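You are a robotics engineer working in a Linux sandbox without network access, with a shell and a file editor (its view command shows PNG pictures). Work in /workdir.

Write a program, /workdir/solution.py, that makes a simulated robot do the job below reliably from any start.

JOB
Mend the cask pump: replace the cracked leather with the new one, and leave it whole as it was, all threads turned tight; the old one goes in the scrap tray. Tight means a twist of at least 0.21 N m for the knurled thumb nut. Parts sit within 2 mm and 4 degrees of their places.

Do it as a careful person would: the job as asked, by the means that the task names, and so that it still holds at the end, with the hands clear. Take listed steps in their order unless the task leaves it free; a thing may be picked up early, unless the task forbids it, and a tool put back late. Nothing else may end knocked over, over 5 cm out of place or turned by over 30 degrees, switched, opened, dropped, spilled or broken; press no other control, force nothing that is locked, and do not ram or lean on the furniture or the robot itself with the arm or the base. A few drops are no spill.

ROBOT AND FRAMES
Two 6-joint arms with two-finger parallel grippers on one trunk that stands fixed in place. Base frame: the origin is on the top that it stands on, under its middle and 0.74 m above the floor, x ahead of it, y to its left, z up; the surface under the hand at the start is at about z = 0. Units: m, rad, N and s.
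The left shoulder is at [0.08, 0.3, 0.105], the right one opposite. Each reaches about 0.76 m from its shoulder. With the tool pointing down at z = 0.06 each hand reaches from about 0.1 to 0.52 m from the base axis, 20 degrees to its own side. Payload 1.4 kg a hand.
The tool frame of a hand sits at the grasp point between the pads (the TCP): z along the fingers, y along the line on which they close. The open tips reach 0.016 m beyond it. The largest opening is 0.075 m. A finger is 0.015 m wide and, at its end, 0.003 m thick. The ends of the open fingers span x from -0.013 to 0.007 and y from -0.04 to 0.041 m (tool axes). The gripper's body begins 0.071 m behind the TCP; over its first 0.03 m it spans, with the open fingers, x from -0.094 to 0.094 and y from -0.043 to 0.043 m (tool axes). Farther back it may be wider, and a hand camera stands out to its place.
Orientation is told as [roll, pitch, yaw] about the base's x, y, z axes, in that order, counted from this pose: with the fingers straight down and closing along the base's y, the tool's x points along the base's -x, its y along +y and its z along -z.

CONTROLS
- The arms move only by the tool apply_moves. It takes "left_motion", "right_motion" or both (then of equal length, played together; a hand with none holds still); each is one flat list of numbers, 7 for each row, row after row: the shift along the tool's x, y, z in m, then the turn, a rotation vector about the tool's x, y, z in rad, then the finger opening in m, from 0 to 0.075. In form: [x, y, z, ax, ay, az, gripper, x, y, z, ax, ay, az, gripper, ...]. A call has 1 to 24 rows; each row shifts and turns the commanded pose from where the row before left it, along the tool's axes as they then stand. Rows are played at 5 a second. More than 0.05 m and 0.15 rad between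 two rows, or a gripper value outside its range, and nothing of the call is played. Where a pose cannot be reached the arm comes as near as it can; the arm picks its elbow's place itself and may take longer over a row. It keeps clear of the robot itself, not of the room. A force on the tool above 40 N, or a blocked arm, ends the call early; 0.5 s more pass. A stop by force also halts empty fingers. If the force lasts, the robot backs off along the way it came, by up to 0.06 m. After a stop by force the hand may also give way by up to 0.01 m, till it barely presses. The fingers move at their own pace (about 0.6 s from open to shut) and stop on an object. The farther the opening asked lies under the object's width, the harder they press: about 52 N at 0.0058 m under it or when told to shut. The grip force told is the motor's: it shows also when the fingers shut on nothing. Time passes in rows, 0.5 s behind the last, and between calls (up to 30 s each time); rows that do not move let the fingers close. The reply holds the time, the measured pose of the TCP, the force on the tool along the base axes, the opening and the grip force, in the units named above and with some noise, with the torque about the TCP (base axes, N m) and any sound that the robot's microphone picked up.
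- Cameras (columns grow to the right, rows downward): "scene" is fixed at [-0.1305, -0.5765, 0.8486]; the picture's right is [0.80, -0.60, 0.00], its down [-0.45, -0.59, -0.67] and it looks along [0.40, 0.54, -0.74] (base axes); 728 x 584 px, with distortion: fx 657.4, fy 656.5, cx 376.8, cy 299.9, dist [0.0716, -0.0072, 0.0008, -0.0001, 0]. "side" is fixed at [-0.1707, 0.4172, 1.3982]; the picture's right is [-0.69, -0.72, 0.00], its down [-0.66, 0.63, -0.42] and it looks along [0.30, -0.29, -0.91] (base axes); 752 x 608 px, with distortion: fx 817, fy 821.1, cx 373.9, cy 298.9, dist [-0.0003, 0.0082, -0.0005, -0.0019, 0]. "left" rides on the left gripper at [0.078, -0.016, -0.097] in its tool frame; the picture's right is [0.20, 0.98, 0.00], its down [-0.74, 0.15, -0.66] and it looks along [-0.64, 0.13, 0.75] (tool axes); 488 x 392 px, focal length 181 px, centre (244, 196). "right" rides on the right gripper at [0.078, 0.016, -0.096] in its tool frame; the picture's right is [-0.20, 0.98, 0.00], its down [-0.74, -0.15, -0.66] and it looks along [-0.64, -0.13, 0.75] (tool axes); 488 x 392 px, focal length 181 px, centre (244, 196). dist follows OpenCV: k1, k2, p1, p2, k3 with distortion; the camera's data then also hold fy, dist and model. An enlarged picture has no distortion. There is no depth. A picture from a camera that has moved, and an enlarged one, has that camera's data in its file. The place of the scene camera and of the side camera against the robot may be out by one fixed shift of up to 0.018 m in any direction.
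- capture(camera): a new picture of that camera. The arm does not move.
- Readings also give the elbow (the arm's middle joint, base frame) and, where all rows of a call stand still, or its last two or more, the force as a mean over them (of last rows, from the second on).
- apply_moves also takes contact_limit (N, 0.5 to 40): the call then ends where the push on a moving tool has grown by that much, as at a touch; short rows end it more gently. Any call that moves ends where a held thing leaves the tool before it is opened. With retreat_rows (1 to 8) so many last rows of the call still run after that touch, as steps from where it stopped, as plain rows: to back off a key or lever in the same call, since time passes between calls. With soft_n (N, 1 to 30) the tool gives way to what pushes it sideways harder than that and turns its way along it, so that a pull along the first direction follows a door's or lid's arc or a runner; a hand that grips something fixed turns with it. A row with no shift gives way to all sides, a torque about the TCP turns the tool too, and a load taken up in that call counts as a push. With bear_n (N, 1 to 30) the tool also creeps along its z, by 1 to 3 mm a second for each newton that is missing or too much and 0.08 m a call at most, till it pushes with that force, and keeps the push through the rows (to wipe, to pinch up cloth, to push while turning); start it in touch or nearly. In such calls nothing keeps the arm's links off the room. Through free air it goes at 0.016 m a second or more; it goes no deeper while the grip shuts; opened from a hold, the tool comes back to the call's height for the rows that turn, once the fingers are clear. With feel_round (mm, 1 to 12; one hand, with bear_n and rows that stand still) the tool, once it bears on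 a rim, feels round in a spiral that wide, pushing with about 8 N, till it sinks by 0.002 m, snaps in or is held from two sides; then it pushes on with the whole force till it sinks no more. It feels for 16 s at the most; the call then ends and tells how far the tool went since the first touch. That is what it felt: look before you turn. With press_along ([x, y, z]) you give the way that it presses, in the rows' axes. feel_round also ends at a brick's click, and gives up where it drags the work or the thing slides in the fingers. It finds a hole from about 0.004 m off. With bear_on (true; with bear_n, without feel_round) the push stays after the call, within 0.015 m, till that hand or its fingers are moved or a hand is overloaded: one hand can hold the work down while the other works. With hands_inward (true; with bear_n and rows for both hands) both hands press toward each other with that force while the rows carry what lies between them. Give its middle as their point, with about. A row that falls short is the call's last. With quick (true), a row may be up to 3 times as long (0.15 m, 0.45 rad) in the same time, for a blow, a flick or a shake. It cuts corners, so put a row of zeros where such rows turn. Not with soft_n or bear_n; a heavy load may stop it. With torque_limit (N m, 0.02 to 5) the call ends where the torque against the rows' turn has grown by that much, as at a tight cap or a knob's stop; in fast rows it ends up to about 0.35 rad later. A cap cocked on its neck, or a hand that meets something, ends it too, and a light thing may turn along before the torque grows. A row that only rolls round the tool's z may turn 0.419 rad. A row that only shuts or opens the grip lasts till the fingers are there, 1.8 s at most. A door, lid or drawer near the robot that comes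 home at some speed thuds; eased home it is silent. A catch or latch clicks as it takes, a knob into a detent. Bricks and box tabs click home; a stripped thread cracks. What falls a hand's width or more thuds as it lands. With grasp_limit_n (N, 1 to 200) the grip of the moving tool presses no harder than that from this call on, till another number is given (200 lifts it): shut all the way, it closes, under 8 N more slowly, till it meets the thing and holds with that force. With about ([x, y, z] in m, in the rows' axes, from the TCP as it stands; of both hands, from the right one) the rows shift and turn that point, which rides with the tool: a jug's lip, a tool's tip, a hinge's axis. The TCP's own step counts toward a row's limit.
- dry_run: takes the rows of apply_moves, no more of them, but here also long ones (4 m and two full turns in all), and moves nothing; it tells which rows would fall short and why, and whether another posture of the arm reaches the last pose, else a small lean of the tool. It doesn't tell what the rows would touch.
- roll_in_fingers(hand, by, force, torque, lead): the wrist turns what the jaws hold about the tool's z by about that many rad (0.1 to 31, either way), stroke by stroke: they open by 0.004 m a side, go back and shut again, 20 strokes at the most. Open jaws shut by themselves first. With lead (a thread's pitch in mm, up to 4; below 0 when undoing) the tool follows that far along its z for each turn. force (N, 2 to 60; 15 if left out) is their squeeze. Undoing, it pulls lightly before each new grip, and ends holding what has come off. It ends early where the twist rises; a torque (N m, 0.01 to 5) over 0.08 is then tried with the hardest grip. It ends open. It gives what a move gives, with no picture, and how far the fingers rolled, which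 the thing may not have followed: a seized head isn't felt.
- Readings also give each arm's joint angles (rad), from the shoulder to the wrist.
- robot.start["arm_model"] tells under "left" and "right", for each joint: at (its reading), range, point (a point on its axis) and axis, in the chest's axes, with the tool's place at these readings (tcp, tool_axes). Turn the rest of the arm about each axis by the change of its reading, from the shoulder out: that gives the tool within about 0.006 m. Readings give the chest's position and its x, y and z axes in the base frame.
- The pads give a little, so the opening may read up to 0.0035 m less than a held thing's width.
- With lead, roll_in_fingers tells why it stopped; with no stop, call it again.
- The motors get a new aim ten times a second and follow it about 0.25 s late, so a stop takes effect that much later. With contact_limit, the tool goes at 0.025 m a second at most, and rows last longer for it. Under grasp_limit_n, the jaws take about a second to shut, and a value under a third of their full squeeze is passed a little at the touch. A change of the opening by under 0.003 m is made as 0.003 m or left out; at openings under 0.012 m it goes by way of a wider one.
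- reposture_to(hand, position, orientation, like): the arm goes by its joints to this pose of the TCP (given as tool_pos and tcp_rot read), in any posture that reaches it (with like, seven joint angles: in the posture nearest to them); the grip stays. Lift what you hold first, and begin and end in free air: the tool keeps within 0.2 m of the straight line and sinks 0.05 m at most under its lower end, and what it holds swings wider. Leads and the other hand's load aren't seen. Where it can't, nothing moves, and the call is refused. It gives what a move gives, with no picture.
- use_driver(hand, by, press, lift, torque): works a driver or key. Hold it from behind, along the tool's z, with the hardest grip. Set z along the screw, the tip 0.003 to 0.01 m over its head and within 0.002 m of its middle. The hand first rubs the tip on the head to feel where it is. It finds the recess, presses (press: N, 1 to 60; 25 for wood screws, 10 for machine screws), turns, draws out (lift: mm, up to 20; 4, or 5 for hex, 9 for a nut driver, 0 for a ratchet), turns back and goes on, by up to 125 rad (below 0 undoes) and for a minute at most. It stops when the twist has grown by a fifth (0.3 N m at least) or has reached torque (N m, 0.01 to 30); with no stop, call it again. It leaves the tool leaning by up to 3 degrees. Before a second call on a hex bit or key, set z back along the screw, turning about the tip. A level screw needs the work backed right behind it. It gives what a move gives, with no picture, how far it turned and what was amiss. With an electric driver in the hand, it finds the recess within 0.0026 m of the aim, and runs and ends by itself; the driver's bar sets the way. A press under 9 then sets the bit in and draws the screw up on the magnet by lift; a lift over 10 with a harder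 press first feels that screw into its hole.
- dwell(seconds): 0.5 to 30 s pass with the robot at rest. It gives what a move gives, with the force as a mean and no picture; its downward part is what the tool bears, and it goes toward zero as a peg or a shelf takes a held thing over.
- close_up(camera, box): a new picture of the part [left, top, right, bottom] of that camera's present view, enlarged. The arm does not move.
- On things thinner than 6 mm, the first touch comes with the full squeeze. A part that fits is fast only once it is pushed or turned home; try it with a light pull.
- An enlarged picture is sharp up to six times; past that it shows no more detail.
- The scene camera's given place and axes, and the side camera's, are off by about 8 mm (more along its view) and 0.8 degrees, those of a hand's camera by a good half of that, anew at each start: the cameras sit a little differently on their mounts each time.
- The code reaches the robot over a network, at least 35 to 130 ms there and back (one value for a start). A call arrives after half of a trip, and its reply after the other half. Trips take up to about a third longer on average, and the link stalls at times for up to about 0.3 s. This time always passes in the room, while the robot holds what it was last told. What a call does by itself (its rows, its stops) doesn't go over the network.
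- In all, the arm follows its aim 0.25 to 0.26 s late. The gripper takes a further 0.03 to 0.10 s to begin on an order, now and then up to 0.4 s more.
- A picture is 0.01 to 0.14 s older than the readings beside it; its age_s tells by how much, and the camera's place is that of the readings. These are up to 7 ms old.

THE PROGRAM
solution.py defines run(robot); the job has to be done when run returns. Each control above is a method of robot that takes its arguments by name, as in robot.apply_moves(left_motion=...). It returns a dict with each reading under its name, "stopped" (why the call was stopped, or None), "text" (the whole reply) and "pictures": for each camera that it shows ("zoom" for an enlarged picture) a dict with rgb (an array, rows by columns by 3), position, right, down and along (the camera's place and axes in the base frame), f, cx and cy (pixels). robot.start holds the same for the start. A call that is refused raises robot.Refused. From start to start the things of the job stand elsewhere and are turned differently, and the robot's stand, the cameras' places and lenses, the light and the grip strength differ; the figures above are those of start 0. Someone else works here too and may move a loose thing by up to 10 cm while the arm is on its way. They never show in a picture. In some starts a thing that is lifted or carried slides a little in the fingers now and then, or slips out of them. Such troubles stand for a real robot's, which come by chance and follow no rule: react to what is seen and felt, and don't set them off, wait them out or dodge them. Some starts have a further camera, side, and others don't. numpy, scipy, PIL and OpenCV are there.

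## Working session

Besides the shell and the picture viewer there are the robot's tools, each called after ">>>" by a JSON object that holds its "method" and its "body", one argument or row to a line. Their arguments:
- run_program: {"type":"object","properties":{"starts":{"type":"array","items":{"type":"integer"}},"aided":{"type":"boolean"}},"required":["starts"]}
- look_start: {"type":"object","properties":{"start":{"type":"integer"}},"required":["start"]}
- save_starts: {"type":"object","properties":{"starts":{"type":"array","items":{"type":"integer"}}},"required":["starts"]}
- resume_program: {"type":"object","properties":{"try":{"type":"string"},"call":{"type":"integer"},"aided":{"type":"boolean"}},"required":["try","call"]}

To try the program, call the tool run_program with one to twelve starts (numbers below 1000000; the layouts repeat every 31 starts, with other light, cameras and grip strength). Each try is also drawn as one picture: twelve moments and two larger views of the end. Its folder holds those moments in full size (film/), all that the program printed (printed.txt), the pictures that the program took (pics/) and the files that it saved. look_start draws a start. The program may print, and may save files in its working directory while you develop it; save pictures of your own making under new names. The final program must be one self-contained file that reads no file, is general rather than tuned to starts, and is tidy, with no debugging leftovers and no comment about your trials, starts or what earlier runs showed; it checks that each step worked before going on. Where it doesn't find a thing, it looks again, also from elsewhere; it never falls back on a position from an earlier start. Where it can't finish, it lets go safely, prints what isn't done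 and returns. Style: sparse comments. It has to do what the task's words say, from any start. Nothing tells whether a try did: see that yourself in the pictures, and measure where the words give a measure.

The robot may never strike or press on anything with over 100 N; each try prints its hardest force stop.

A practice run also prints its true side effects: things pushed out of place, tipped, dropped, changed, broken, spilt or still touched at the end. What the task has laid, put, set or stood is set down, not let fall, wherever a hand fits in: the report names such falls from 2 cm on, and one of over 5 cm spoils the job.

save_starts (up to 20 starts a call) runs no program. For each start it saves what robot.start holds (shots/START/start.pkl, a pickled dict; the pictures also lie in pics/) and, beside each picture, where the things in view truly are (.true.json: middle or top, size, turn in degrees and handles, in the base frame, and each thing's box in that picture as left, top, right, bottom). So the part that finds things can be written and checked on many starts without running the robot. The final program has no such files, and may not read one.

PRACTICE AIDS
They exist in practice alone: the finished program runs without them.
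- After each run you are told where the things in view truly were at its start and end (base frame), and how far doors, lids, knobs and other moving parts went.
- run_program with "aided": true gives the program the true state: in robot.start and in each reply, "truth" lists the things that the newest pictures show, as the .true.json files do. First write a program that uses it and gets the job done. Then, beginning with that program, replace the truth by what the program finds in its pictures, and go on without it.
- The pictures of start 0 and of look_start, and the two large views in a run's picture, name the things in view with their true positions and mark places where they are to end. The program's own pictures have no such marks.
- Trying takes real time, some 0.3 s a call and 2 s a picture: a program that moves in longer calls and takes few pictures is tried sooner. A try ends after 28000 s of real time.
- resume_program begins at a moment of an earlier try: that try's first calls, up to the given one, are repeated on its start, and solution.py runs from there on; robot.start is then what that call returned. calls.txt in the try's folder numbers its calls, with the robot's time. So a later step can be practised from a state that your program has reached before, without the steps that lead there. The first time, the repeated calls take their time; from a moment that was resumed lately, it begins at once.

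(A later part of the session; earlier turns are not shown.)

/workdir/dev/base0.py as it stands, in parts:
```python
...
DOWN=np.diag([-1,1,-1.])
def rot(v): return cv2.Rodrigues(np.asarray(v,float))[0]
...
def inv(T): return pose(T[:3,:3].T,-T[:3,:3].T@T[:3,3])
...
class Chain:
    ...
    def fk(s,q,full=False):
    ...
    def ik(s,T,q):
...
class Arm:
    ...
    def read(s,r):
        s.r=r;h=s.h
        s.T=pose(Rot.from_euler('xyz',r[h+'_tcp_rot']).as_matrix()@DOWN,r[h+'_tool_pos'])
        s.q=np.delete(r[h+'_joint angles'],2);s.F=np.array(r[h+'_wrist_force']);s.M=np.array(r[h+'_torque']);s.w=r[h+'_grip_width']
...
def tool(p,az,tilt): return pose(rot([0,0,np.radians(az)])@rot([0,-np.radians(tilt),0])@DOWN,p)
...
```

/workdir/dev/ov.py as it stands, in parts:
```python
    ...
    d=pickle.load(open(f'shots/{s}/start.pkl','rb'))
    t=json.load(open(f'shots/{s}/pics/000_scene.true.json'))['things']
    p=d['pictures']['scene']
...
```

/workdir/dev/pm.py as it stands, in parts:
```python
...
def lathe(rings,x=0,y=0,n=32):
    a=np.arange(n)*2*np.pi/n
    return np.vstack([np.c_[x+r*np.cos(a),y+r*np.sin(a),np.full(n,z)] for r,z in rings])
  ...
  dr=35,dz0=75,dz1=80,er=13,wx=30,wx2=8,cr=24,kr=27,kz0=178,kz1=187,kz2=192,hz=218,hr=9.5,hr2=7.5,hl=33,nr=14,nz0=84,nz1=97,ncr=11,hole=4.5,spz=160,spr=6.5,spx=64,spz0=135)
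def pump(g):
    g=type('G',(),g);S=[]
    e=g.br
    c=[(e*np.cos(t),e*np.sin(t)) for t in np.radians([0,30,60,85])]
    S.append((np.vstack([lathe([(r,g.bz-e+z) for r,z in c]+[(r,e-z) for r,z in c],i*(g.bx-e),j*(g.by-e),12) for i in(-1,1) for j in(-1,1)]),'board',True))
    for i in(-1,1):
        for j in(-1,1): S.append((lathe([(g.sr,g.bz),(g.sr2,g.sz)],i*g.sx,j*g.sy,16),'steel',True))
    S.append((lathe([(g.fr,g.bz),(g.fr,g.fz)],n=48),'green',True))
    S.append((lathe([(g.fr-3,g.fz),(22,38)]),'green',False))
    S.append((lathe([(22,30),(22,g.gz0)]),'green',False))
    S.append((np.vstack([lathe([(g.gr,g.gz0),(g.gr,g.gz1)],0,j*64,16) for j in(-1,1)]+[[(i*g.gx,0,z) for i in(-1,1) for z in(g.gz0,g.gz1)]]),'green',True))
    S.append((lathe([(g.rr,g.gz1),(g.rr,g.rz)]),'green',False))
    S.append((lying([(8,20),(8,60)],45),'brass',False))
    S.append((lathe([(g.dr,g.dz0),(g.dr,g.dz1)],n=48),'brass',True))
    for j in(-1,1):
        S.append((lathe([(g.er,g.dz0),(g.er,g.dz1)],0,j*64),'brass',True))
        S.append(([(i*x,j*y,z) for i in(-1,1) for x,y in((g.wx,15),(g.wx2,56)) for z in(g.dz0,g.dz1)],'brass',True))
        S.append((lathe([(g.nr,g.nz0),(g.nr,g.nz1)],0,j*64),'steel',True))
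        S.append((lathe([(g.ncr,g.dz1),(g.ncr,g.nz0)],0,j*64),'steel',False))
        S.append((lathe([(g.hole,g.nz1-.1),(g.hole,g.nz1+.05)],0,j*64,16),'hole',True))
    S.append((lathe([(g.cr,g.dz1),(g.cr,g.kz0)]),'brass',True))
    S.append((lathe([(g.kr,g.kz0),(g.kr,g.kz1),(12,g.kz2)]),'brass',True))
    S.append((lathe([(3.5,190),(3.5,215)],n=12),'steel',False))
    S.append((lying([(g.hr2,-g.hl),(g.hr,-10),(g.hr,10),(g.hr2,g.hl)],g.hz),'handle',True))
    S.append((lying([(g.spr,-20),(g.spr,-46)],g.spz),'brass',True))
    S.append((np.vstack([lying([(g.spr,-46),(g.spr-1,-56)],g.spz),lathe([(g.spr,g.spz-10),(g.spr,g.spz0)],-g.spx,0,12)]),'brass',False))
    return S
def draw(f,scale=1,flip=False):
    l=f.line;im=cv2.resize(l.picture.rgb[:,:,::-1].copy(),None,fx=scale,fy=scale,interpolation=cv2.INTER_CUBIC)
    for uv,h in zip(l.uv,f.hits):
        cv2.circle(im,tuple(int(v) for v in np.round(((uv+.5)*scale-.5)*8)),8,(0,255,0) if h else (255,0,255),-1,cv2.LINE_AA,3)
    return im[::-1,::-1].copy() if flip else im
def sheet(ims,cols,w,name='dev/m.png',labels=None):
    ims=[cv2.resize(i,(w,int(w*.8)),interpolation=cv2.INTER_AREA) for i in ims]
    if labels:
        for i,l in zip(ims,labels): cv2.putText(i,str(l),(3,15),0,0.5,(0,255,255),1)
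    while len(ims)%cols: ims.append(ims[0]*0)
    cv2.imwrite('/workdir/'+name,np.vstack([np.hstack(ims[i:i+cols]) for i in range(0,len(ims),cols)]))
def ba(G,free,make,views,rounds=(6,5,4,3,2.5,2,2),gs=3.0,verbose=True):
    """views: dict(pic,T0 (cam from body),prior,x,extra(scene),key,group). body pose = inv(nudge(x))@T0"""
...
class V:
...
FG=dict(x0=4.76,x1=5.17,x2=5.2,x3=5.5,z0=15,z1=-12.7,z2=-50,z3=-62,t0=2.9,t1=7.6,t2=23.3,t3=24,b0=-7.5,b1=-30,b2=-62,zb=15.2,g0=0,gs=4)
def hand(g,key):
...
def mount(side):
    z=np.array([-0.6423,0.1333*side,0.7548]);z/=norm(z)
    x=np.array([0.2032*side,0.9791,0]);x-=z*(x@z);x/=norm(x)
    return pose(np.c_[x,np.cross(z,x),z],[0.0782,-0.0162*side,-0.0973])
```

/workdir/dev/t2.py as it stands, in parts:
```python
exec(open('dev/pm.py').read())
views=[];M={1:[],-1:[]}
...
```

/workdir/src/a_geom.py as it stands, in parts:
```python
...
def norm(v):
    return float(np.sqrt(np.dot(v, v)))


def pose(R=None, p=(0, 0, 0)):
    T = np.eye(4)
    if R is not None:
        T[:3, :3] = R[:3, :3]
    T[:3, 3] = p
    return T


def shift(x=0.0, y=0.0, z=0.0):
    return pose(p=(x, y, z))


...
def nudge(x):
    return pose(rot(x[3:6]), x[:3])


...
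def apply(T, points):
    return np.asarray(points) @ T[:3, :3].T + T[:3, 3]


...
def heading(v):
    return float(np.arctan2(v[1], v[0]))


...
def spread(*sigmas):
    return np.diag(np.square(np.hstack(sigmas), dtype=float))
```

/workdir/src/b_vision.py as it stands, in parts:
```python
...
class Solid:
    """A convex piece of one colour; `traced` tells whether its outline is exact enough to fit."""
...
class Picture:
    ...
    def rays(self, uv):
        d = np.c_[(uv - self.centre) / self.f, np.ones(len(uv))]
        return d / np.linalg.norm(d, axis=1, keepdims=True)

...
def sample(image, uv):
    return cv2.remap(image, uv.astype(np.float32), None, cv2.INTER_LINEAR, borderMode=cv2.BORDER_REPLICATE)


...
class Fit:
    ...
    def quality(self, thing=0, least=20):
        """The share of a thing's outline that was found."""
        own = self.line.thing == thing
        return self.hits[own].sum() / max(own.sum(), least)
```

```bash
cd /workdir; cat >> dev/pm.py <<'E'
FG.update({'x0': 5.7, 'x1': 5.7, 'x2': 5.7,'x3':5.7, 'z0': 13.74, 'z1': -12.96, 'z2': -49.54, 't0': 2.85, 't1': 7.64, 't2': 22.96, 'b0': -7.39, 'b1': -30.96, 'b2': -61.59, 'zb': 11.64, 'g0': -0.47, 'gs': 5.23})
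E
cat > dev/t3.py <<'E'
exec(open('dev/pm.py').read())
views=[];B=[Solid(*s) for s in pump(G)]
H=[Solid(*s) for s in hand(FG,(1,75))]
for f in sorted(glob.glob('runs/006*/log.pkl')):
    C,log=pickle.load(open(f,'rb'))
    Mt={}
    for h,side in (('left',1),('right',-1)):
        xs=[Fit(Picture(l['pic']),lambda x:[(H,inv(mount(side)@nudge(x)))],spread(.0025,.0025,.0055,[.005]*3)).x for l in log if l['cam']==h]
        print(np.median(xs,0)*1000,np.std(xs,0)*1000);Mt[h]=mount(side)@nudge(np.median(xs,0))
    for i,l in enumerate(log):
        ex=[(H,inv(Mt[l['cam']]))] if i>5 else []
        pr=spread([.006]*3,[.01]*3) if i<6 else spread([.007]*3,[.03]*3)
        p=Picture(l['pic']);T0=inv(p.told)@shift(*C)
        x=Fit(p,lambda x:[(B,inv(nudge(x))@T0)]+ex,pr).x
        for k in ('pic','zoom'):
            if k in l: views.append(dict(pic=Picture(l[k]),T0=T0,prior=pr,x=x,group=(f,i if i>5 else l['cam']),extra=ex,l=l,M=Mt.get(l['cam']),k=k,C=C))
g=ba(G,[k for k in G if k not in('rr','rz','ncr','spx','spz0')],pump,views,rounds=(8,6,4,3,2,2))
pickle.dump([(v['group'][0],v['l']['cam'],v['pic'].told@nudge(v['x'])@inv(v['M']),v['l']['T'],v['l']['cmd'],v['l']['q']) for v in views if v['k']=='zoom'],open('dev/poses.pkl','wb'))
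sheet([draw(V(views[i]),2,i>5) for i in (1,2,17,25,23,49)],3,660)
# colour statistics
st={}
for v in views:
    l=v['line'];a=sample(l.picture.tints,(l.uv+2*l.normal)[None])[0]-sample(l.picture.tints,(l.uv-2*l.normal)[None])[0]
    for i,o,d,of,gd in zip(l.inner,l.outer,a,v['off'],v['good']): st.setdefault((LOOKS[i],LOOKS[o]),[]).append(np.r_[d,of,gd])
for k,a in st.items():
    a=np.array(a)
    if len(a)>100: print(k,len(a),np.median(a[:,:3],0),a[:,:3].std(0),TINTS[LOOKS.index(k[1])]-TINTS[LOOKS.index(k[0])],'off %.2f good %.2f'%(np.median(a[a[:,4]>.2,3]),np.mean(a[:,4]>.2)))
E
python3 dev/t3.py
```

```text
[-3.684  2.257  2.702 -0.69  -2.528 -0.236] [0.023 0.113 0.131 0.079 0.165 0.304]
[-2.333 -0.637  3.324  0.72  -1.292 -0.003] [0.028 0.085 0.197 0.101 0.126 0.341]
[ 3.094 -1.143  6.638  0.265  2.159  1.014] [0.036 0.132 0.187 0.231 0.294 0.682]
[ 3.669 -3.518  0.971  2.035  2.292  0.169] [0.026 0.135 0.374 0.172 0.149 0.253]Traceback (most recent call last):
  File "/workdir/dev/t3.py", line 17, in <module>
    g=ba(G,[k for k in G if k not in('rr','rz','ncr','spx','spz0')],pump,views,rounds=(8,6,4,3,2,2))
  File "<string>", line 61, in ba
TypeError: pump() takes 1 positional argument but 2 were given
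```

View /workdir/dev/m.png

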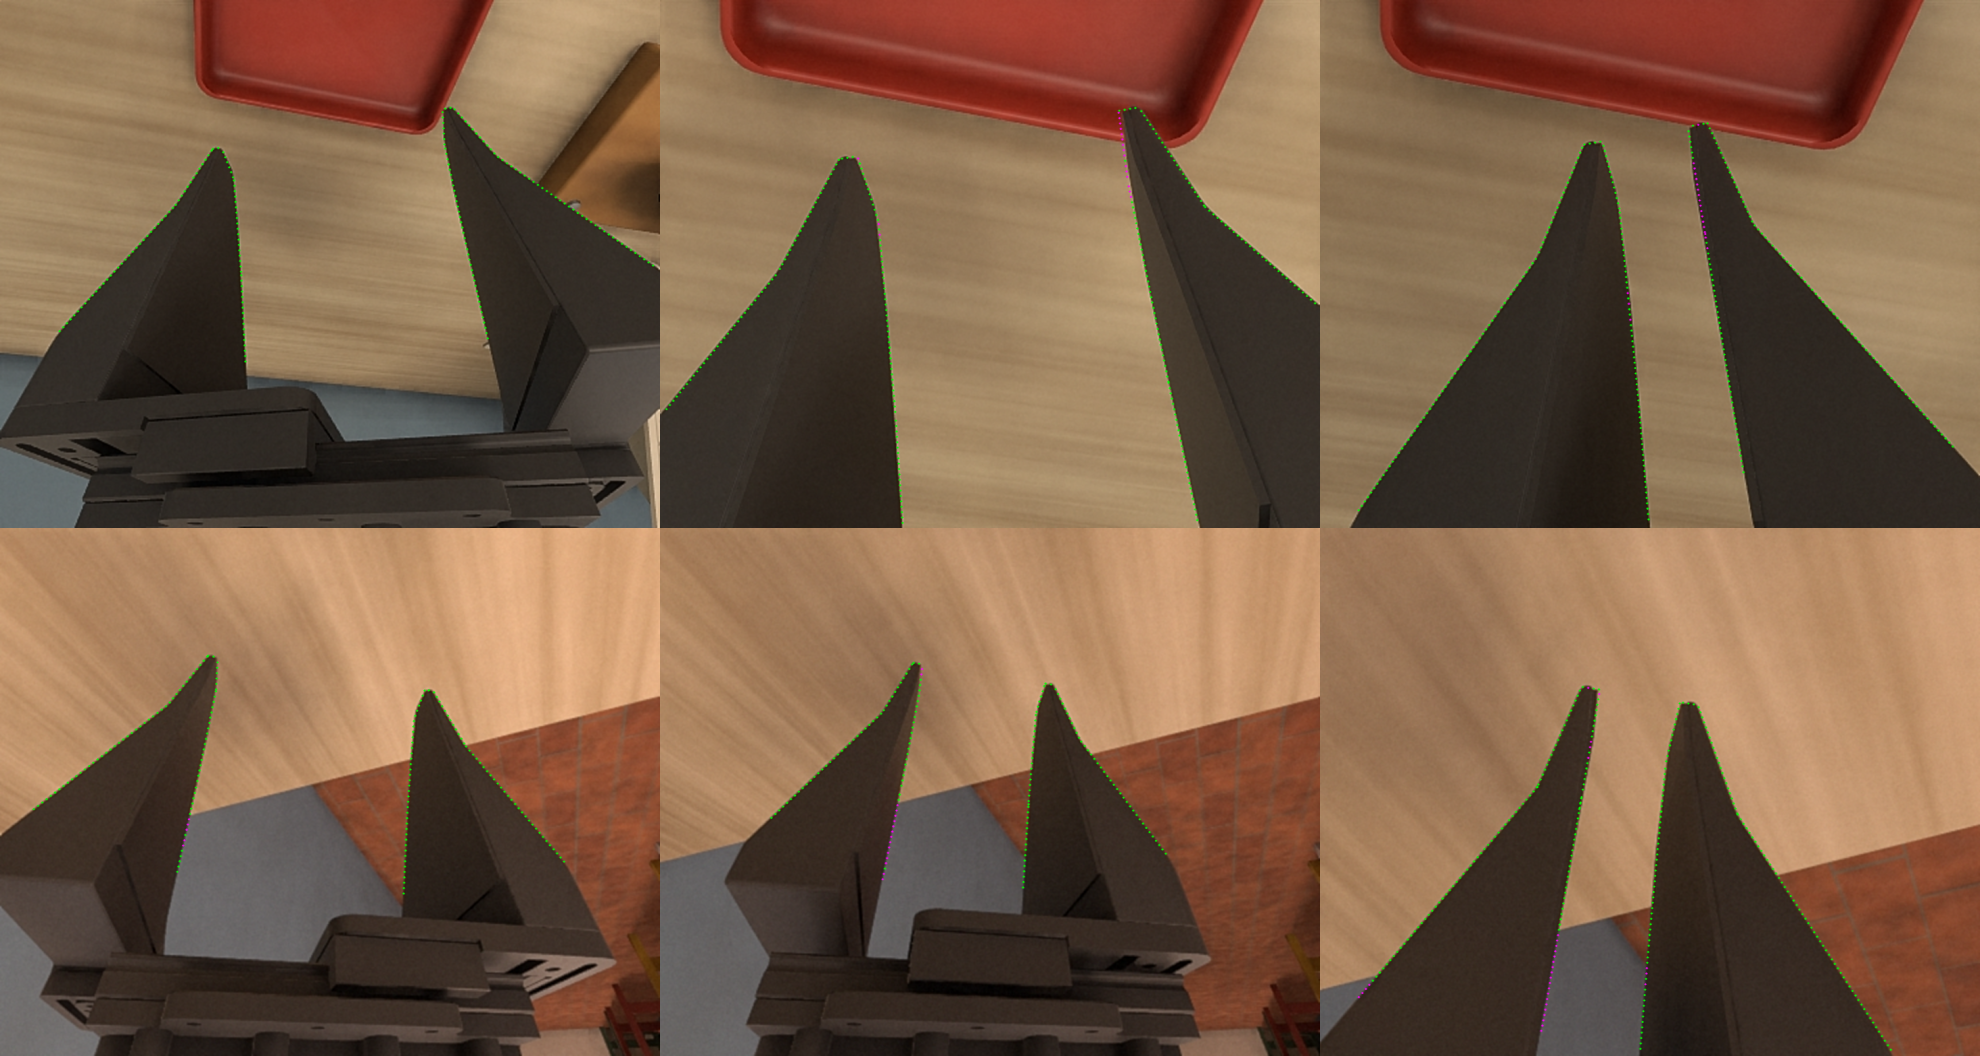

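```bash
cd /workdir; sed -i 's/^def pump(g):/def pump(g,key=None):/' dev/pm.py; python3 dev/t3.py | tail -n +5; cat > dev/t4.py <<'E'
exec(open('dev/base0.py').read());exec(open('dev/pm.py').read())
P=pickle.load(open('dev/poses.pkl','rb'))
for key in sorted(set(p[:2] for p in P)):
    ch=Chain(key[1]);print(key);A=[];b=[]
    for f,h,Tt,Tr,Tc,q in P:
        if (f,h)!=key: continue
        qr=ch.ik(Tr,q);qt=ch.ik(Tt,q);qc=ch.ik(Tc,q);e=gap(Tr,Tt)
        if '30' in f: print(np.round(e[:3]*1000,1),np.round(e[3:]/DEG,1),np.round((qt-qr)*1000),np.round((qc-qr)*1000))
        A.append(ch.fk(qr,True)[1]);b.append(e)
    A=np.array(A);b=np.array(b);w=np.array([1,1,1,.2,.2,.2])
    x=np.linalg.lstsq((A*w[:,None]).reshape(-1,6),(b*w).ravel())[0];r=b-A@x
    print('offsets',x*1000,'mean',b.mean(0)*1000,'res',r.std(0)*1000)
E
python3 dev/t4.py
```

```text
8 hit 0.529 mad 1.117
6 hit 0.866 mad 0.262
4 hit 0.877 mad 0.227
3 hit 0.886 mad 0.202
2 hit 0.896 mad 0.186
2 hit 0.898 mad 0.182
{'bx': 60.0, 'by': 100.04, 'bz': 24.27, 'br': 3.04, 'sx': 45.01, 'sy': 85.02, 'sr': 3.06, 'sr2': 3.9, 'sz': 26.41, 'fr': 41.96, 'fz': 29.26, 'gz0': 61.09, 'gz1': 70.3, 'gr': 13.97, 'gx': 38.23, 'dr': 33.98, 'dz0': 74.98, 'dz1': 80.26, 'er': 13.03, 'wx': 27.32, 'wx2': 11.16, 'cr': 23.9, 'kr': 27.02, 'kz0': 175.26, 'kz1': 185.22, 'kz2': 189.97, 'hz': 218.3, 'hr': 9.12, 'hr2': 7.82, 'hl': 31.01, 'nr': 13.92, 'nz0': 85.14, 'nz1': 97.22, 'hole': 4.23, 'spz': 159.23, 'spr': 6.86}
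('board', 'table') 12166 [ 0.076 -0.242 -0.196] [0.056 0.063 0.062] [ 0.114 -0.402 -0.323] off -0.00 good 0.98
('steel', 'board') 4591 [-0.038  0.303  0.25 ] [0.084 0.069 0.063] [-0.051  0.476  0.463] off -0.03 good 0.98
('green', 'board') 7161 [0.128 0.418 0.082] [0.106 0.14  0.073] [0.237 0.909 0.349] off -0.01 good 0.97
('green', 'brass') 121 [0.04  0.354 0.44 ] [0.13  0.172 0.164] [0.252 0.829 0.907] off 0.00 good 0.95
('brass', 'green') 5229 [-0.285 -0.515 -0.44 ] [0.129 0.173 0.119] [-0.252 -0.829 -0.907] off 0.02 good 0.99
('brass', 'table') 4655 [ 0.114 -0.226 -0.337] [0.124 0.144 0.162] [ 0.1   -0.323 -0.88 ] off -0.04 good 0.97
('steel', 'brass') 1742 [-0.086  0.225  0.471] [0.086 0.135 0.187] [-0.037  0.397  1.02 ] off 0.05 good 0.88
('hole', 'steel') 1819 [ 0.257 -0.026 -0.022] [0.114 0.047 0.039] [ 0.383 -0.03  -0.024] off -0.16 good 0.95
('brass', 'board') 227 [-0.011  0.006 -0.238] [0.079 0.063 0.131] [-0.014  0.079 -0.557] off -0.08 good 0.83
('steel', 'table') 1683 [0.067 0.078 0.093] [0.065 0.1   0.081] [0.064 0.075 0.14 ] off -0.03 good 0.79
('handle', 'table') 1184 [ 0.204 -0.296 -0.123] [0.166 0.139 0.084] [ 0.255 -0.484 -0.189] off -0.24 good 0.97
('handle', 'brass') 650 [ 0.165 -0.101  0.289] [0.094 0.091 0.115] [ 0.155 -0.162  0.691] off 0.14 good 0.92
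('green', 'table') 735 [ 0.216  0.13  -0.025] [0.108 0.138 0.069] [0.352 0.507 0.027] off -0.18 good 0.85
('brass', 'steel') 330 [-0.009 -0.193 -0.274] [0.078 0.131 0.148] [ 0.037 -0.397 -1.02 ] off -0.70 good 0.93
('runs/006_start15/log.pkl', 'left')
offsets [-12.737   6.667   2.477  11.469 -10.23  -36.38 ] mean [ -0.385   3.964  -3.09   13.684  13.692 -23.55 ] res [0.848 1.402 0.849 2.417 3.573 4.733]
('runs/006_start15/log.pkl', 'right')
offsets [-13.984  52.263 -37.913  69.316  45.495  17.211] mean [  3.856 -11.916  -9.031 -77.3    47.161 -44.286] res [1.698 2.698 1.823 7.951 8.117 6.831]
('runs/006_start30/log.pkl', 'left')
[-0.5  1.1 -0.4] [ 0.9 -1.4  0.1] [  6. -24.  23. -22.  17.   6.] [ 11. -10.  16. -11.  14.  16.]
[-0.1 -0.4 -0.3] [ 0.6 -1.7  0.2] [ 15. -22.  21. -23.  24.  16.] [  3. -20.  17. -22.  13.  15.]
[-0.2 -0.2 -0.2] [ 0.6 -1.9  0.2] [ 16. -23.  23. -25.  27.  16.] [ 10.  14. -21.  -9. -15. -23.]
[-0.8 -1.6 -0.4] [ 0.5 -1.9 -0.1] [ 22. -26.  26. -30.  26.  14.] [-11. -18.  18. -20. -20. -23.]
[-0.7 -1.9  0.7] [ 0.3 -1.8  0.4] [ 23. -25.  20. -25.  29.  21.] [ -0. -12.  16. -23.  16.  25.]
[-0.7 -1.2  0.9] [ 0.4 -1.7  0.7] [ 22. -21.  16. -17.  32.  23.] [ 14. -10.  12. -14.  25.  30.]
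[-2.3 -1.2  1.2] [ 0.4 -1.6  0.6] [ 34. -20.  14. -11.  42.  23.] [ 11.  -5. -18.  17.  -3. -15.]
[-3.3 -2.9  0.8] [-0.  -1.7  0.8] [47. -8.  9. -7. 53. 39.] [  4.   8. -20.  20.  23.  20.]
[-3.8 -3.6 -0.1] [-0.1 -1.7  0.7] [37.  1.  7. -1. 43. 41.] [  5.   2. -14.  16.  23.  22.]
[-2.2 -2.9  1.7] [ 0.3 -1.8 -0. ] [ 38. -20.  13. -15.  39.  19.] [-14.  -3.  12. -20. -28. -28.]
offsets [ 21.683 -19.089  17.515 -19.71   27.632  17.169] mean [ -1.46   -1.484   0.4     6.649 -29.907   5.925] res [1.027 1.388 1.005 8.237 2.459 5.004]
('runs/006_start30/log.pkl', 'right')
[-1.6  2.4 -0.5] [-0.5 -1.3 -2. ] [ 18. -11.  15. -17.  28.  50.] [ -2. -17.   8. -12.   8. -18.]
[-1.1  2.7 -0.6] [-0.2 -1.4 -2.3] [ 16. -12.  16. -19.  29.  53.] [  6.  17. -19.   1.  13.  23.]
[-2.6  2.8 -0.5] [-0.5 -1.2 -1.9] [ 24. -12.  16. -19.  37.  49.] [  0. -19.  13. -14.  -8. -16.]
[-2.7  2.3 -0.4] [-0.7 -1.  -1.5] [ 24. -15.  18. -25.  36.  44.] [-12.  -9.  18. -15. -22. -24.]
[-1.5  1.1 -0.1] [-0.3 -0.8 -2.4] [ 19. -12.  14. -17.  40.  48.] [  9. -20.  16. -15.  19.  22.]
[-1.9  2.5  0.4] [ 0.5 -1.1 -2.4] [ 22. -10.  13. -14.  39.  52.] [  5. -21.  19.   6.  13.  24.]
[-1.1  2.3  0.4] [ 0.8 -1.2 -2.1] [ 17.  -9.  12. -10.  28.  49.] [  5.  13. -21.  18.  14.  19.]
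[-3.2  4.1  0.7] [ 0.5 -1.2 -1.6] [ 28.  -9.  11. -13.  36.  45.] [ -8. -17.  13. -14. -16. -18.]
[-3.   2.7  1.4] [ 0.4 -0.5 -1.4] [ 27. -16.  12. -16.  39.  36.] [-11. -12.  18. -28. -27. -21.]
[-3.4  1.1 -0.4] [-0.6 -0.2 -1.2] [ 20. -19.  16. -16.  32.  35.] [ -6.  11. -22.  21. -19. -23.]
[-4.2  1.9 -1. ] [-0.9  0.  -1.6] [ 26. -19.  18. -20.  42.  48.] [ -1. -15. -15.  22.  -8.  -9.]
[-2.9  1.8 -0.1] [-0.1 -0.4 -2.4] [ 28. -11.  12. -13.  46.  53.] [  4.  14. -18.  25.  12.  18.]
[ 2.3 -2.6  2.2] [ 0.6  0.1 -1.1] [-16.   8. -16.   9.  -9.   7.] [-1. 11.  6.  7. 12. 17.]
offsets [ 18.077 -12.182  13.497 -16.373  29.694  42.382] mean [ -2.063   1.934   0.117  -1.447 -13.609 -32.195] res [0.984 1.609 0.86  6.713 7.452 7.389]
```

```bash
cd /workdir; cat > dev/t5.py <<'E'
exec(open('dev/base0.py').read());exec(open('dev/pm.py').read())
from scipy.optimize import minimize
P=pickle.load(open('dev/poses.pkl','rb'))
DB=np.array([8,19,19,17,16,17])*1e-3
sets=[]
def cr(v): return np.cross(np.eye(3),v)
for key in sorted(set(p[:2] for p in P)):
    ch=Chain(key[1]);A=[];b=[]
    for f,h,Tt,Tr,Tc,q in P:
        if (f,h)!=key: continue
        if Tc[1,3]<-0.2 or Tc[1,3]>0.28: continue
        qr=ch.ik(Tr,q);qc=ch.ik(Tc,q);e=gap(Tr,Tt);J=ch.fk(qr,True)[1];R=Tr[:3,:3]
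        W=np.eye(6);W[:3,3:]=-cr(Tr[:3,3]-ch.base)
        A.append(np.hstack([J,J*np.tanh(3*(qc-qr)/DB),J*(qr-[.6,0,1.9,.9,1.57,0]),block_diag(R,R),W]));b.append(e)
    sets.append((key,np.array(A),np.array(b)))
def nll(l):
    s=np.exp(l)*1e-3;t=0
    for k,A,b in sets:
        A=A.reshape(-1,30)*s[:30];K=A@A.T+np.diag(np.tile(s[30:]**2,len(b)));L=np.linalg.cholesky(K);y=np.linalg.solve(L,b.ravel())
        t+=y@y/2+np.log(np.diag(L)).sum()
    return t
r=minimize(nll,np.log([15]*6+[3]*6+[5]*6+[1]*3+[10]*3+[1]*3+[5]*3+[.3]*3+[2]*3),method='L-BFGS-B',bounds=[(-3,5)]*36)
s=np.exp(r.x);print(np.round(s.reshape(6,6),1));s=s*1e-3
for k,A,b in sets:
    A2=A.reshape(-1,30)*s[:30];K=A2@A2.T+np.diag(np.tile(s[30:]**2,len(b)));x=s[:30]*(A2.T@np.linalg.solve(K,b.ravel()))
    print(k);print(np.round(x.reshape(5,6)*1000,1))
E
python3 dev/t5.py
```

```text
[[ 4.9  7.6  0.5 42.9 28.  30.6]
 [ 3.7  0.9  0.1  2.1  0.7  2. ]
 [ 0.2  0.   1.1  0.3  3.   0. ]
 [ 0.   0.   0.9  3.   4.4  0.2]
 [ 9.5  0.8  3.2  0.  13.1  5. ]
 [ 0.3  0.4  0.2  1.5  1.5  2.5]]
('runs/006_start15/log.pkl', 'left')
[[ -0.3   5.8   0.   25.5  -7.4 -24. ]
 [ -3.8  -0.6   0.    1.4  -0.5   1.8]
 [ -0.    0.   -0.1  -0.    0.8   0. ]
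 [  0.    0.   -1.3   3.8  -1.5  -0. ]
 [  6.1   0.7  -4.   -0.  -10.8   0.3]]
('runs/006_start15/log.pkl', 'right')
[[ 6.   6.1 -0.  77.9 50.7 43.3]
 [-3.7 -1.5  0.   2.8  0.7  1.8]
 [ 0.  -0.  -0.4 -0.  -3.3  0. ]
 [-0.   0.  -0.4 -2.5  5.6 -0. ]
 [17.2  0.9 -3.9 -0.  -9.7  6.2]]
('runs/006_start30/log.pkl', 'left')
[[  2.3   9.1  -0.  -19.3  14.2   3.3]
 [ -3.5  -0.4  -0.    2.2  -0.3   2. ]
 [ -0.    0.   -0.4   0.    2.    0. ]
 [  0.    0.   -0.3  -3.    0.3  -0. ]
 [ -4.2  -0.   -1.6  -0.  -14.   -2.4]]
('runs/006_start30/log.pkl', 'right')
[[  1.8   8.    0.1 -15.7  17.4  35.6]
 [ -3.5  -0.3  -0.1   1.7   0.6   1.9]
 [ -0.   -0.   -1.3   0.1  -1.2  -0. ]
 [  0.    0.   -0.4  -0.7   6.    0. ]
 [ -3.2   0.4  -2.6  -0.  -16.1   1.8]]
```

```bash
cd /workdir; cat > dev/t6.py <<'E'
exec(open('dev/base0.py').read());import glob
for f in sorted(glob.glob('runs/006*/log.pkl')):
    C,log=pickle.load(open(f,'rb'))
    for h in ('left','right'):
        ch=Chain(h);tau=[];lag=[]
        for l in log:
            if l['cam']!=h: continue
            qr=ch.ik(l['T'],l['q']);qc=ch.ik(l['cmd'],l['q']);J=ch.fk(qr,True)[1]
            tau.append(-J.T@np.r_[l['F'],l['M']]);lag.append(qc-qr)
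        tau=np.array(tau);lag=np.array(lag)
        c=np.array([np.polyfit(lag[:,j],tau[:,j],1) for j in range(6)])
        print(h,c[:,0],c[:,1],(tau-lag*c[:,0]-c[:,1]).std(0))
E
python3 dev/t6.py
```

```text
left [ 19.6505 -13.3529  33.7815 -19.3429  -0.4199   2.0414] [ 0.0119 -0.0827  0.1006  0.0361 -0.0384  0.0046] [0.0848 0.1695 0.2342 0.2562 0.0859 0.022 ]
right [ 26.0518 -13.7549  35.5039 -17.0006  -4.36     2.1315] [ 0.0601 -0.0964  0.1212  0.0892 -0.0368  0.0155] [0.1737 0.1738 0.2235 0.2291 0.09   0.0406]
left [ 15.694  -15.6363  35.5719 -16.2989  -1.9715   2.1283] [ 0.0194 -0.0412  0.0283 -0.0749 -0.0073  0.0024] [0.171  0.1565 0.1414 0.177  0.1059 0.024 ]
right [ 15.3983 -12.0504  42.054  -21.7272  -2.9665   2.3098] [-0.018  -0.0638  0.0363  0.0793  0.0158  0.0058] [0.2074 0.1948 0.2128 0.2678 0.096  0.0523]
```

```bash
cd /workdir; cat > dev/t7.py <<'E'
exec(open('dev/pm.py').read())
log=pickle.load(open('runs/007_start50/log.pkl','rb'));l=log[2];p=Picture(l['pic'])
H=[Solid(*s) for s in hand(FG,(1,15))]
M=mount(-1)@nudge(Fit(p,lambda x:[(H,inv(mount(-1)@nudge(x)))],spread(.0025,.0025,.0055,[.005]*3)).x)
for a,b in (((147,598),(765,560)),((117,686),(787,655)),((135,752),(790,737)),((207,568),(700,460)),((227,668),(668,640))):
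    r=p.rays(np.array([a,b])/2-.25)@M[:3,:3].T;o=M[:3,3]
    for y in (.040,.043): print(y,(o+r[0]*(-y-o[1])/r[0,1])*1000,(o+r[1]*(y-o[1])/r[1,1])*1000)
# overlay on outside views
log=pickle.load(open('runs/004_start13/log.pkl','rb'))
P=[([0.4188,-0.2001,0.1221],[0.016,-0.011,0.012]),([0.4229,-0.2,0.1213],[0.004,-0.017,0.775]),([0.4189,-0.2004,0.1149],[0.034,0.002,1.574]),None,([0.4179,-0.1966,0.1137],[-0.021,0.024,-0.78]),([0.4184,-0.1963,0.1149],[-0.026,0.003,-1.581])]
ims=[]
S=[Solid(p,'hand') for p,_,_ in hand(FG,(1,36))[:-1]]+[Solid(list(product((-90,0),(-42,42),(-66,-88))),'hand'),Solid(lathe([(29,-85),(29,-190)],-44),'hand'),Solid(apply(mount(-1),np.array(list(product((-.011,.011),(-.011,.011),(-.022,0)))))*1000,'hand',True)]
for i in (0,2,4,8,10,11):
    p=Picture(log[i]['pictures']['zoom']);T=pose(Rotation.from_euler('xyz',P[i//2][1]).as_matrix()@DOWN,P[i//2][0])
    f=Fit(p,lambda x:[(S,inv(p.told)@T@nudge(x))],spread([.012]*3,[.04]*3));ims.append(draw(f,2));print(f.quality(),p.f/f.scene[0][1][2,3]/1000*660/728)
sheet(ims,3,660)
E
python3 dev/t7.py
```

```text
0.04 [  1.746 -40.    -70.178] [-13.99   40.    -65.776]
0.043 [ -1.759 -43.    -68.899] [-26.23   43.    -61.503]
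0.04 [  0.673 -40.    -79.195] [-19.797  40.    -75.149]
0.043 [ -2.886 -43.    -78.373] [-32.875  43.    -72.227]
0.04 [ -6.717 -40.    -84.167] [-33.786  40.    -81.271]
0.043 [-10.651 -43.    -83.597] [-48.881  43.    -79.232]
0.04 [ -7.861 -40.    -63.15 ] [-35.91   40.    -39.218]
0.043 [-11.853 -43.    -61.515] [-51.31   43.    -31.117]
0.04 [-20.608 -40.    -72.786] [-223.976   40.     -21.759]
0.043 [-25.246 -43.    -71.64 ] [-266.491   43.     -11.14 ]
0.45108695652173914 1.7147856164509323
0.3836477987421384 1.6896366449225035
0.402555910543131 1.6493405210864773
0.5511811023622047 1.720167932733107
0.45012165450121655 1.7162911056221062
0.4519774011299435 1.6907772764778009
```

View /workdir/dev/m.png

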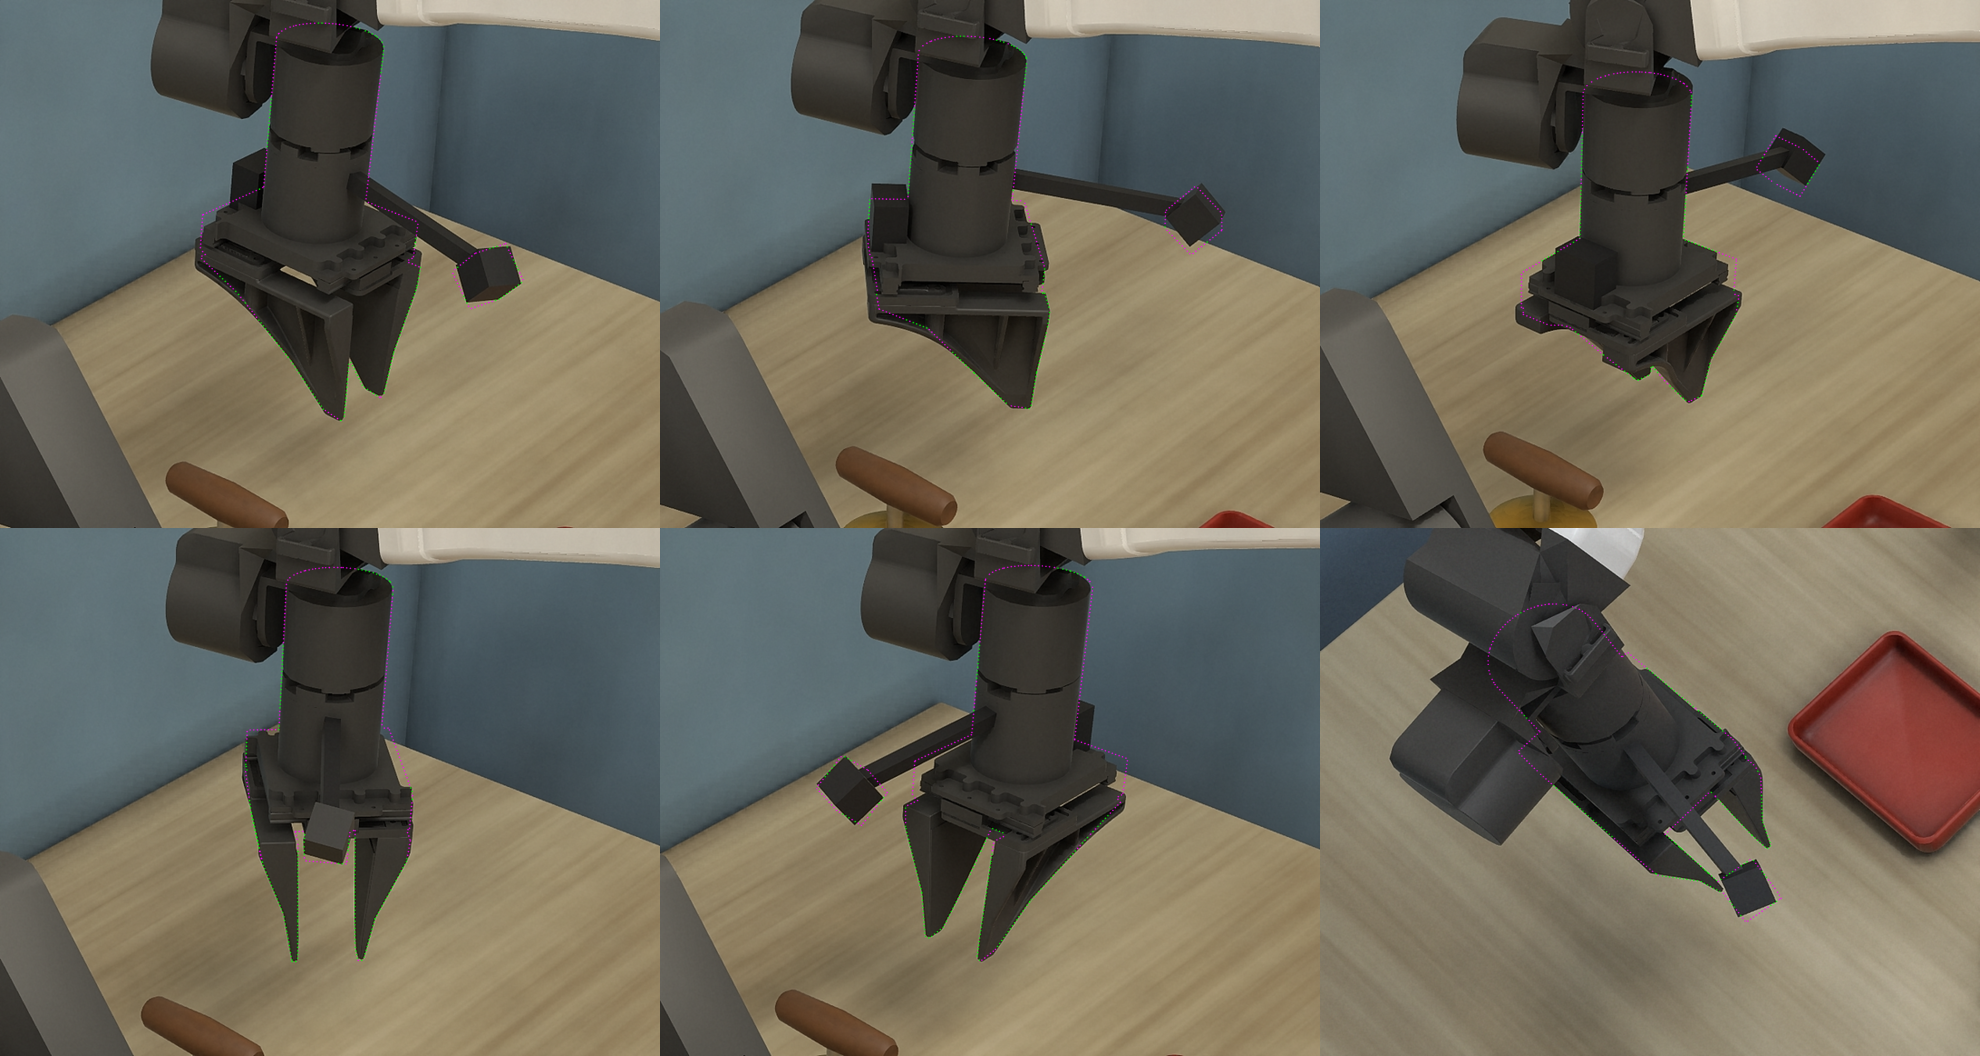

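```bash
cd /workdir; cat > src/d_kin.py <<'E'

# ---------------------------------------------------------------- the arm's geometry

LOW = np.array([-2.583, -1.535, 0.035, -1.535, 0.035, -2.059])
HIGH = np.array([3.019, 2.059, 3.054, 1.535, 3.106, 2.059])
SHOULDER = np.array([0.02, 0.105])
UPPER_ARM, FOREARM, FOREARM_RISE, WRIST = 0.264, np.hypot(0.245, 0.06), np.arctan2(0.06, 0.245), 0.074
WRIST_IN_TOOL = np.array([-0.044, 0.0, -0.1663])
LEVEL_TOOL = np.array([[0.0, 0, 1], [0, 1, 0], [-1, 0, 0]])


class Chain:
    """One arm's kinematics in the base frame; side is 1 for the left arm and -1 for the right."""

    def __init__(self, side, foot):
        self.side, self.foot = side, np.array([foot[0], foot[1], 0.0])

    def frames(self, q):
        """The tool's pose, a point on each joint and each joint's axis."""
        s = self.side
        out = np.array([np.cos(q[0]), -s * np.sin(q[0]), 0])
        across = np.array([-out[1], out[0], 0])
        fore, pitch = q[1] + q[2] - np.pi / 2 - FOREARM_RISE, q[1] + q[2] + q[3] - np.pi / 2
        shoulder = self.foot + SHOULDER[0] * out + SHOULDER[1] * UP
        elbow = shoulder + UPPER_ARM * (np.sin(q[1]) * out + np.cos(q[1]) * UP)
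        bend = elbow + FOREARM * (np.cos(fore) * out - np.sin(fore) * UP)
        ahead, top = np.cos(pitch) * out - np.sin(pitch) * UP, np.sin(pitch) * out + np.cos(pitch) * UP
        wrist = bend + WRIST * ahead
        R = np.array([ahead, across, top]).T @ rot([0, 0, s * (q[4] - np.pi / 2)]) @ rot([-s * q[5], 0, 0]) @ LEVEL_TOOL
        points = np.array([self.foot, shoulder, elbow, bend, wrist, wrist])
        axes = np.array([-s * UP, across, across, across, s * top, -s * R[:, 2]])
        return pose(R, wrist - R @ WRIST_IN_TOOL), points, axes

    def forward(self, q):
        return self.frames(q)[0]

    def jacobian(self, q):
        T, points, axes = self.frames(q)
        return np.vstack([np.cross(axes, T[:3, 3] - points).T, axes.T])

    def inverse(self, T):
        s = self.side
        wrist = apply(T, WRIST_IN_TOOL) - self.foot
        azimuth = heading(wrist)
        R = rot(-UP * azimuth) @ T[:3, :3] @ LEVEL_TOOL.T
        pitch = np.arctan2(-R[2, 0], R[0, 0])
        x, z = np.array([norm(wrist[:2]) - WRIST * np.cos(pitch), wrist[2] + WRIST * np.sin(pitch)]) - SHOULDER
        fold = (x * x + z * z - UPPER_ARM ** 2 - FOREARM ** 2) / (2 * UPPER_ARM * FOREARM)
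        fold = np.arccos(np.clip(fold, -1, 1))
        raised = np.arctan2(x, z) - np.arctan2(FOREARM * np.sin(fold), UPPER_ARM + FOREARM * np.cos(fold))
        elbow = fold + FOREARM_RISE
        return np.array([-s * azimuth, raised, elbow, pitch + np.pi / 2 - raised - elbow,
                         np.pi / 2 + s * np.arcsin(np.clip(R[1, 0], -1, 1)), s * np.arctan2(R[1, 2], R[1, 1])])


def joint_room(q):
    """How far the joints are from their ends and the elbow from straight."""
    return min((q - LOW).min(), (HIGH - q).min(), (q[2] - FOREARM_RISE - 0.2) / 3, (1.3 - abs(q[4] - np.pi / 2)))

E
cat > dev/t8.py <<'E'
exec(open('dev/base0.py').read());C0=Chain
exec(open('dev/pm.py').read());exec(open('src/d_kin.py').read())
for h,s in(('left',1),('right',-1)):
    q=np.array([.4,.2,1.7,.8,1.2,.6]);c=Chain(s,(0.06,.3*s));print(abs(c.forward(q)-C0(h).fk(q)).max(),c.inverse(c.forward(q))-q,abs(c.jacobian(q)-C0(h).fk(q,True)[1]).max())
def seg(a,b,d=6): return np.linspace(a,b,int(np.linalg.norm(np.subtract(a,b)[:3])/d)+2)
def balls(side,w):
    P=[]
    for s in(-1,1):
        Z=np.r_[14:-66:-5];back=np.interp(-Z,[-14,-11.6,13,50,58],[-5,-7.4,-31,-62,-94]);t=np.interp(-Z,[-14,13,50,62],[3,7.6,23,24])
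        for z,b,tt in zip(Z,back,t): P.append(seg((5.7,s*(w/2+tt),z,0),(b,s*(w/2+tt),z,0)))
    for z in(-68,-78,-88):
        c=[(0,-41),(0,41),(-90,41),(-90,-41),(0,-41)]
        for a,b in zip(c,c[1:]): P.append(seg((*a,z,0),(*b,z,0)))
    P.append(seg((-44,0,-110,29),(-44,0,-190,29),12));P.append(seg((-16,-4*side,-122,6),(88,-18*side,-108,6)));P.append([(88,-18*side,-108,17),(-83,0,-105,17)])
    return np.vstack(P)*MM
def cyl(P,r,z0,z1):
    a=np.hypot(P[:,0],P[:,1])-r;b=np.maximum(z0-P[:,2],P[:,2]-z1);return np.hypot(np.maximum(a,0),np.maximum(b,0))+np.minimum(np.maximum(a,b),0)
def cap(P,a,b,r):
    a=np.array(a);d=np.array(b)-a;t=np.clip((P-a)@d/(d@d),0,1);return np.linalg.norm(P-a-t[:,None]*d,axis=1)-r
def clear(T,B):
    P=apply(T,B[:,:3])*1000
    return (np.min([cyl(P,24,80,180),cyl(P,27,175,187),cap(P,(-25,0,218),(25,0,218),9.5),cap(P,(0,0,159),(-55,0,159),7),cap(P,(-55,0,159),(-64,0,140),8),P[:,2]-24],0)-B[:,3]*1000).min()
AZ=np.arange(-180,180,3);TI=(-5,0,5,10,20,30,40,50,60,70,80)
def Tn(j,az,ti): return shift(0,.064*j,.091)@tool((0,0,0),az,ti)@shift(.003,0,-.004)
CL={(s,j,ti):np.array([clear(Tn(j,az,ti),balls(s,38)) for az in AZ]) for s in(1,-1) for j in(1,-1) for ti in TI}
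L=sorted(set((round(t['centre'][0]+.018,3),t['centre'][1]) for s in range(31) for t in json.load(open(f'shots/{s}/pics/000_scene.true.json'))['things'] if t['name']=='pump barrel'))
for c in L:
  for j in(1,-1):
    o=[]
    for s in(1,-1):
        ch=Chain(s,(0.06,.3*s))
        for ti in TI:
            ok=[]
            for az,cl in zip(AZ,CL[s,j,ti]):
                q=ch.inverse(shift(*c)@Tn(j,az,ti)) if cl>3 else None
                ok.append(cl>3 and joint_room(q)>.07 and q[1]>-1.0 and q[2]<2.8)
            r=np.flatnonzero(np.diff(np.r_[0,ok,0])).reshape(-1,2)
            if len(r):
                a,b=r[np.argmax(r[:,1]-r[:,0])]
                if b-a>7: o.append(f"{'LR'[s<0]}{ti}:{AZ[a]}+{AZ[b-1]-AZ[a]}")
    print(c,j,' '.join(o))
E
python3 dev/t8.py
```

```text
1.6653345369377348e-16 [ 0. -0.  0. -0.  0.  0.] 1.6653345369377348e-16
1.6653345369377348e-16 [ 0. -0.  0. -0.  0.  0.] 1.6653345369377348e-16
(0.207, 0.1) 1 L30:-105+30 L40:-126+72 L50:-117+60 L60:-105+36
(0.207, 0.1) -1 L-5:-60+36 L0:-69+36 L5:-69+27 L10:-78+27 R30:75+30 R40:54+72 R50:30+120 R60:9+138
(0.257, -0.05) 1 L30:-105+30 L40:-126+72 L50:-141+111 L60:-135+126 R0:33+36 R5:42+27 R10:51+27
(0.257, -0.05) -1 L10:-78+27 R30:75+30 R40:54+72 R50:30+96 R60:9+108
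(0.257, 0.05) 1 L30:-105+30 L40:-126+72 L50:-126+96 L60:-117+108 R10:51+27
(0.257, 0.05) -1 L0:-69+36 L5:-69+27 L10:-78+27 R30:75+30 R40:54+72 R50:30+111 R60:9+126
(0.257, 0.15) 1 L30:-105+30 L40:-111+57 L50:-99+69 L60:-90+45
(0.257, 0.15) -1 L-5:-60+36 L0:-69+36 L5:-69+27 L10:-78+27 R30:75+30 R40:54+72 R50:30+114 R60:9+132
(0.307, -0.05) 1 L30:-105+30 L40:-126+72 L50:-135+105 L60:-129+120 R0:33+36 R5:42+27 R10:51+27
(0.307, -0.05) -1 R30:75+30 R40:54+72 R50:30+93 R60:9+105
(0.307, 0.0) 1 L30:-105+30 L40:-126+72 L50:-132+102 L60:-123+114 R5:42+27 R10:51+27
(0.307, 0.0) -1 L5:-69+27 L10:-78+27 R30:75+30 R40:54+72 R50:30+102 R60:9+114
(0.307, 0.05) 1 L30:-105+30 L40:-126+72 L50:-123+93 L60:-114+105
(0.307, 0.05) -1 L0:-69+36 L5:-69+27 L10:-78+27 R30:75+30 R40:54+72 R50:30+105 R60:9+120
(0.307, 0.1) 1 L30:-105+30 L40:-120+66 L50:-111+81 L60:-105+96
(0.307, 0.1) -1 L-5:-60+36 L0:-69+36 L5:-69+27 L10:-78+27 L60:9+24 R30:75+30 R40:54+72 R50:30+105 R60:9+123
(0.357, 0.1) 1 L30:-105+30 L40:-120+66 L50:-111+81 L60:-102+93
(0.357, 0.1) -1 L0:-69+36 L5:-69+27 L10:-78+27 L60:9+30 R30:75+30 R40:54+72 R50:30+99 R60:9+117
(0.357, 0.15) 1 L30:-105+30 L40:-111+57 L50:-102+72 L60:-93+84
(0.357, 0.15) -1 L0:-69+36 L5:-69+27 L10:-78+27 L50:30+21 L60:9+36 R30:75+30 R40:54+72 R50:30+99 R60:9+120
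```

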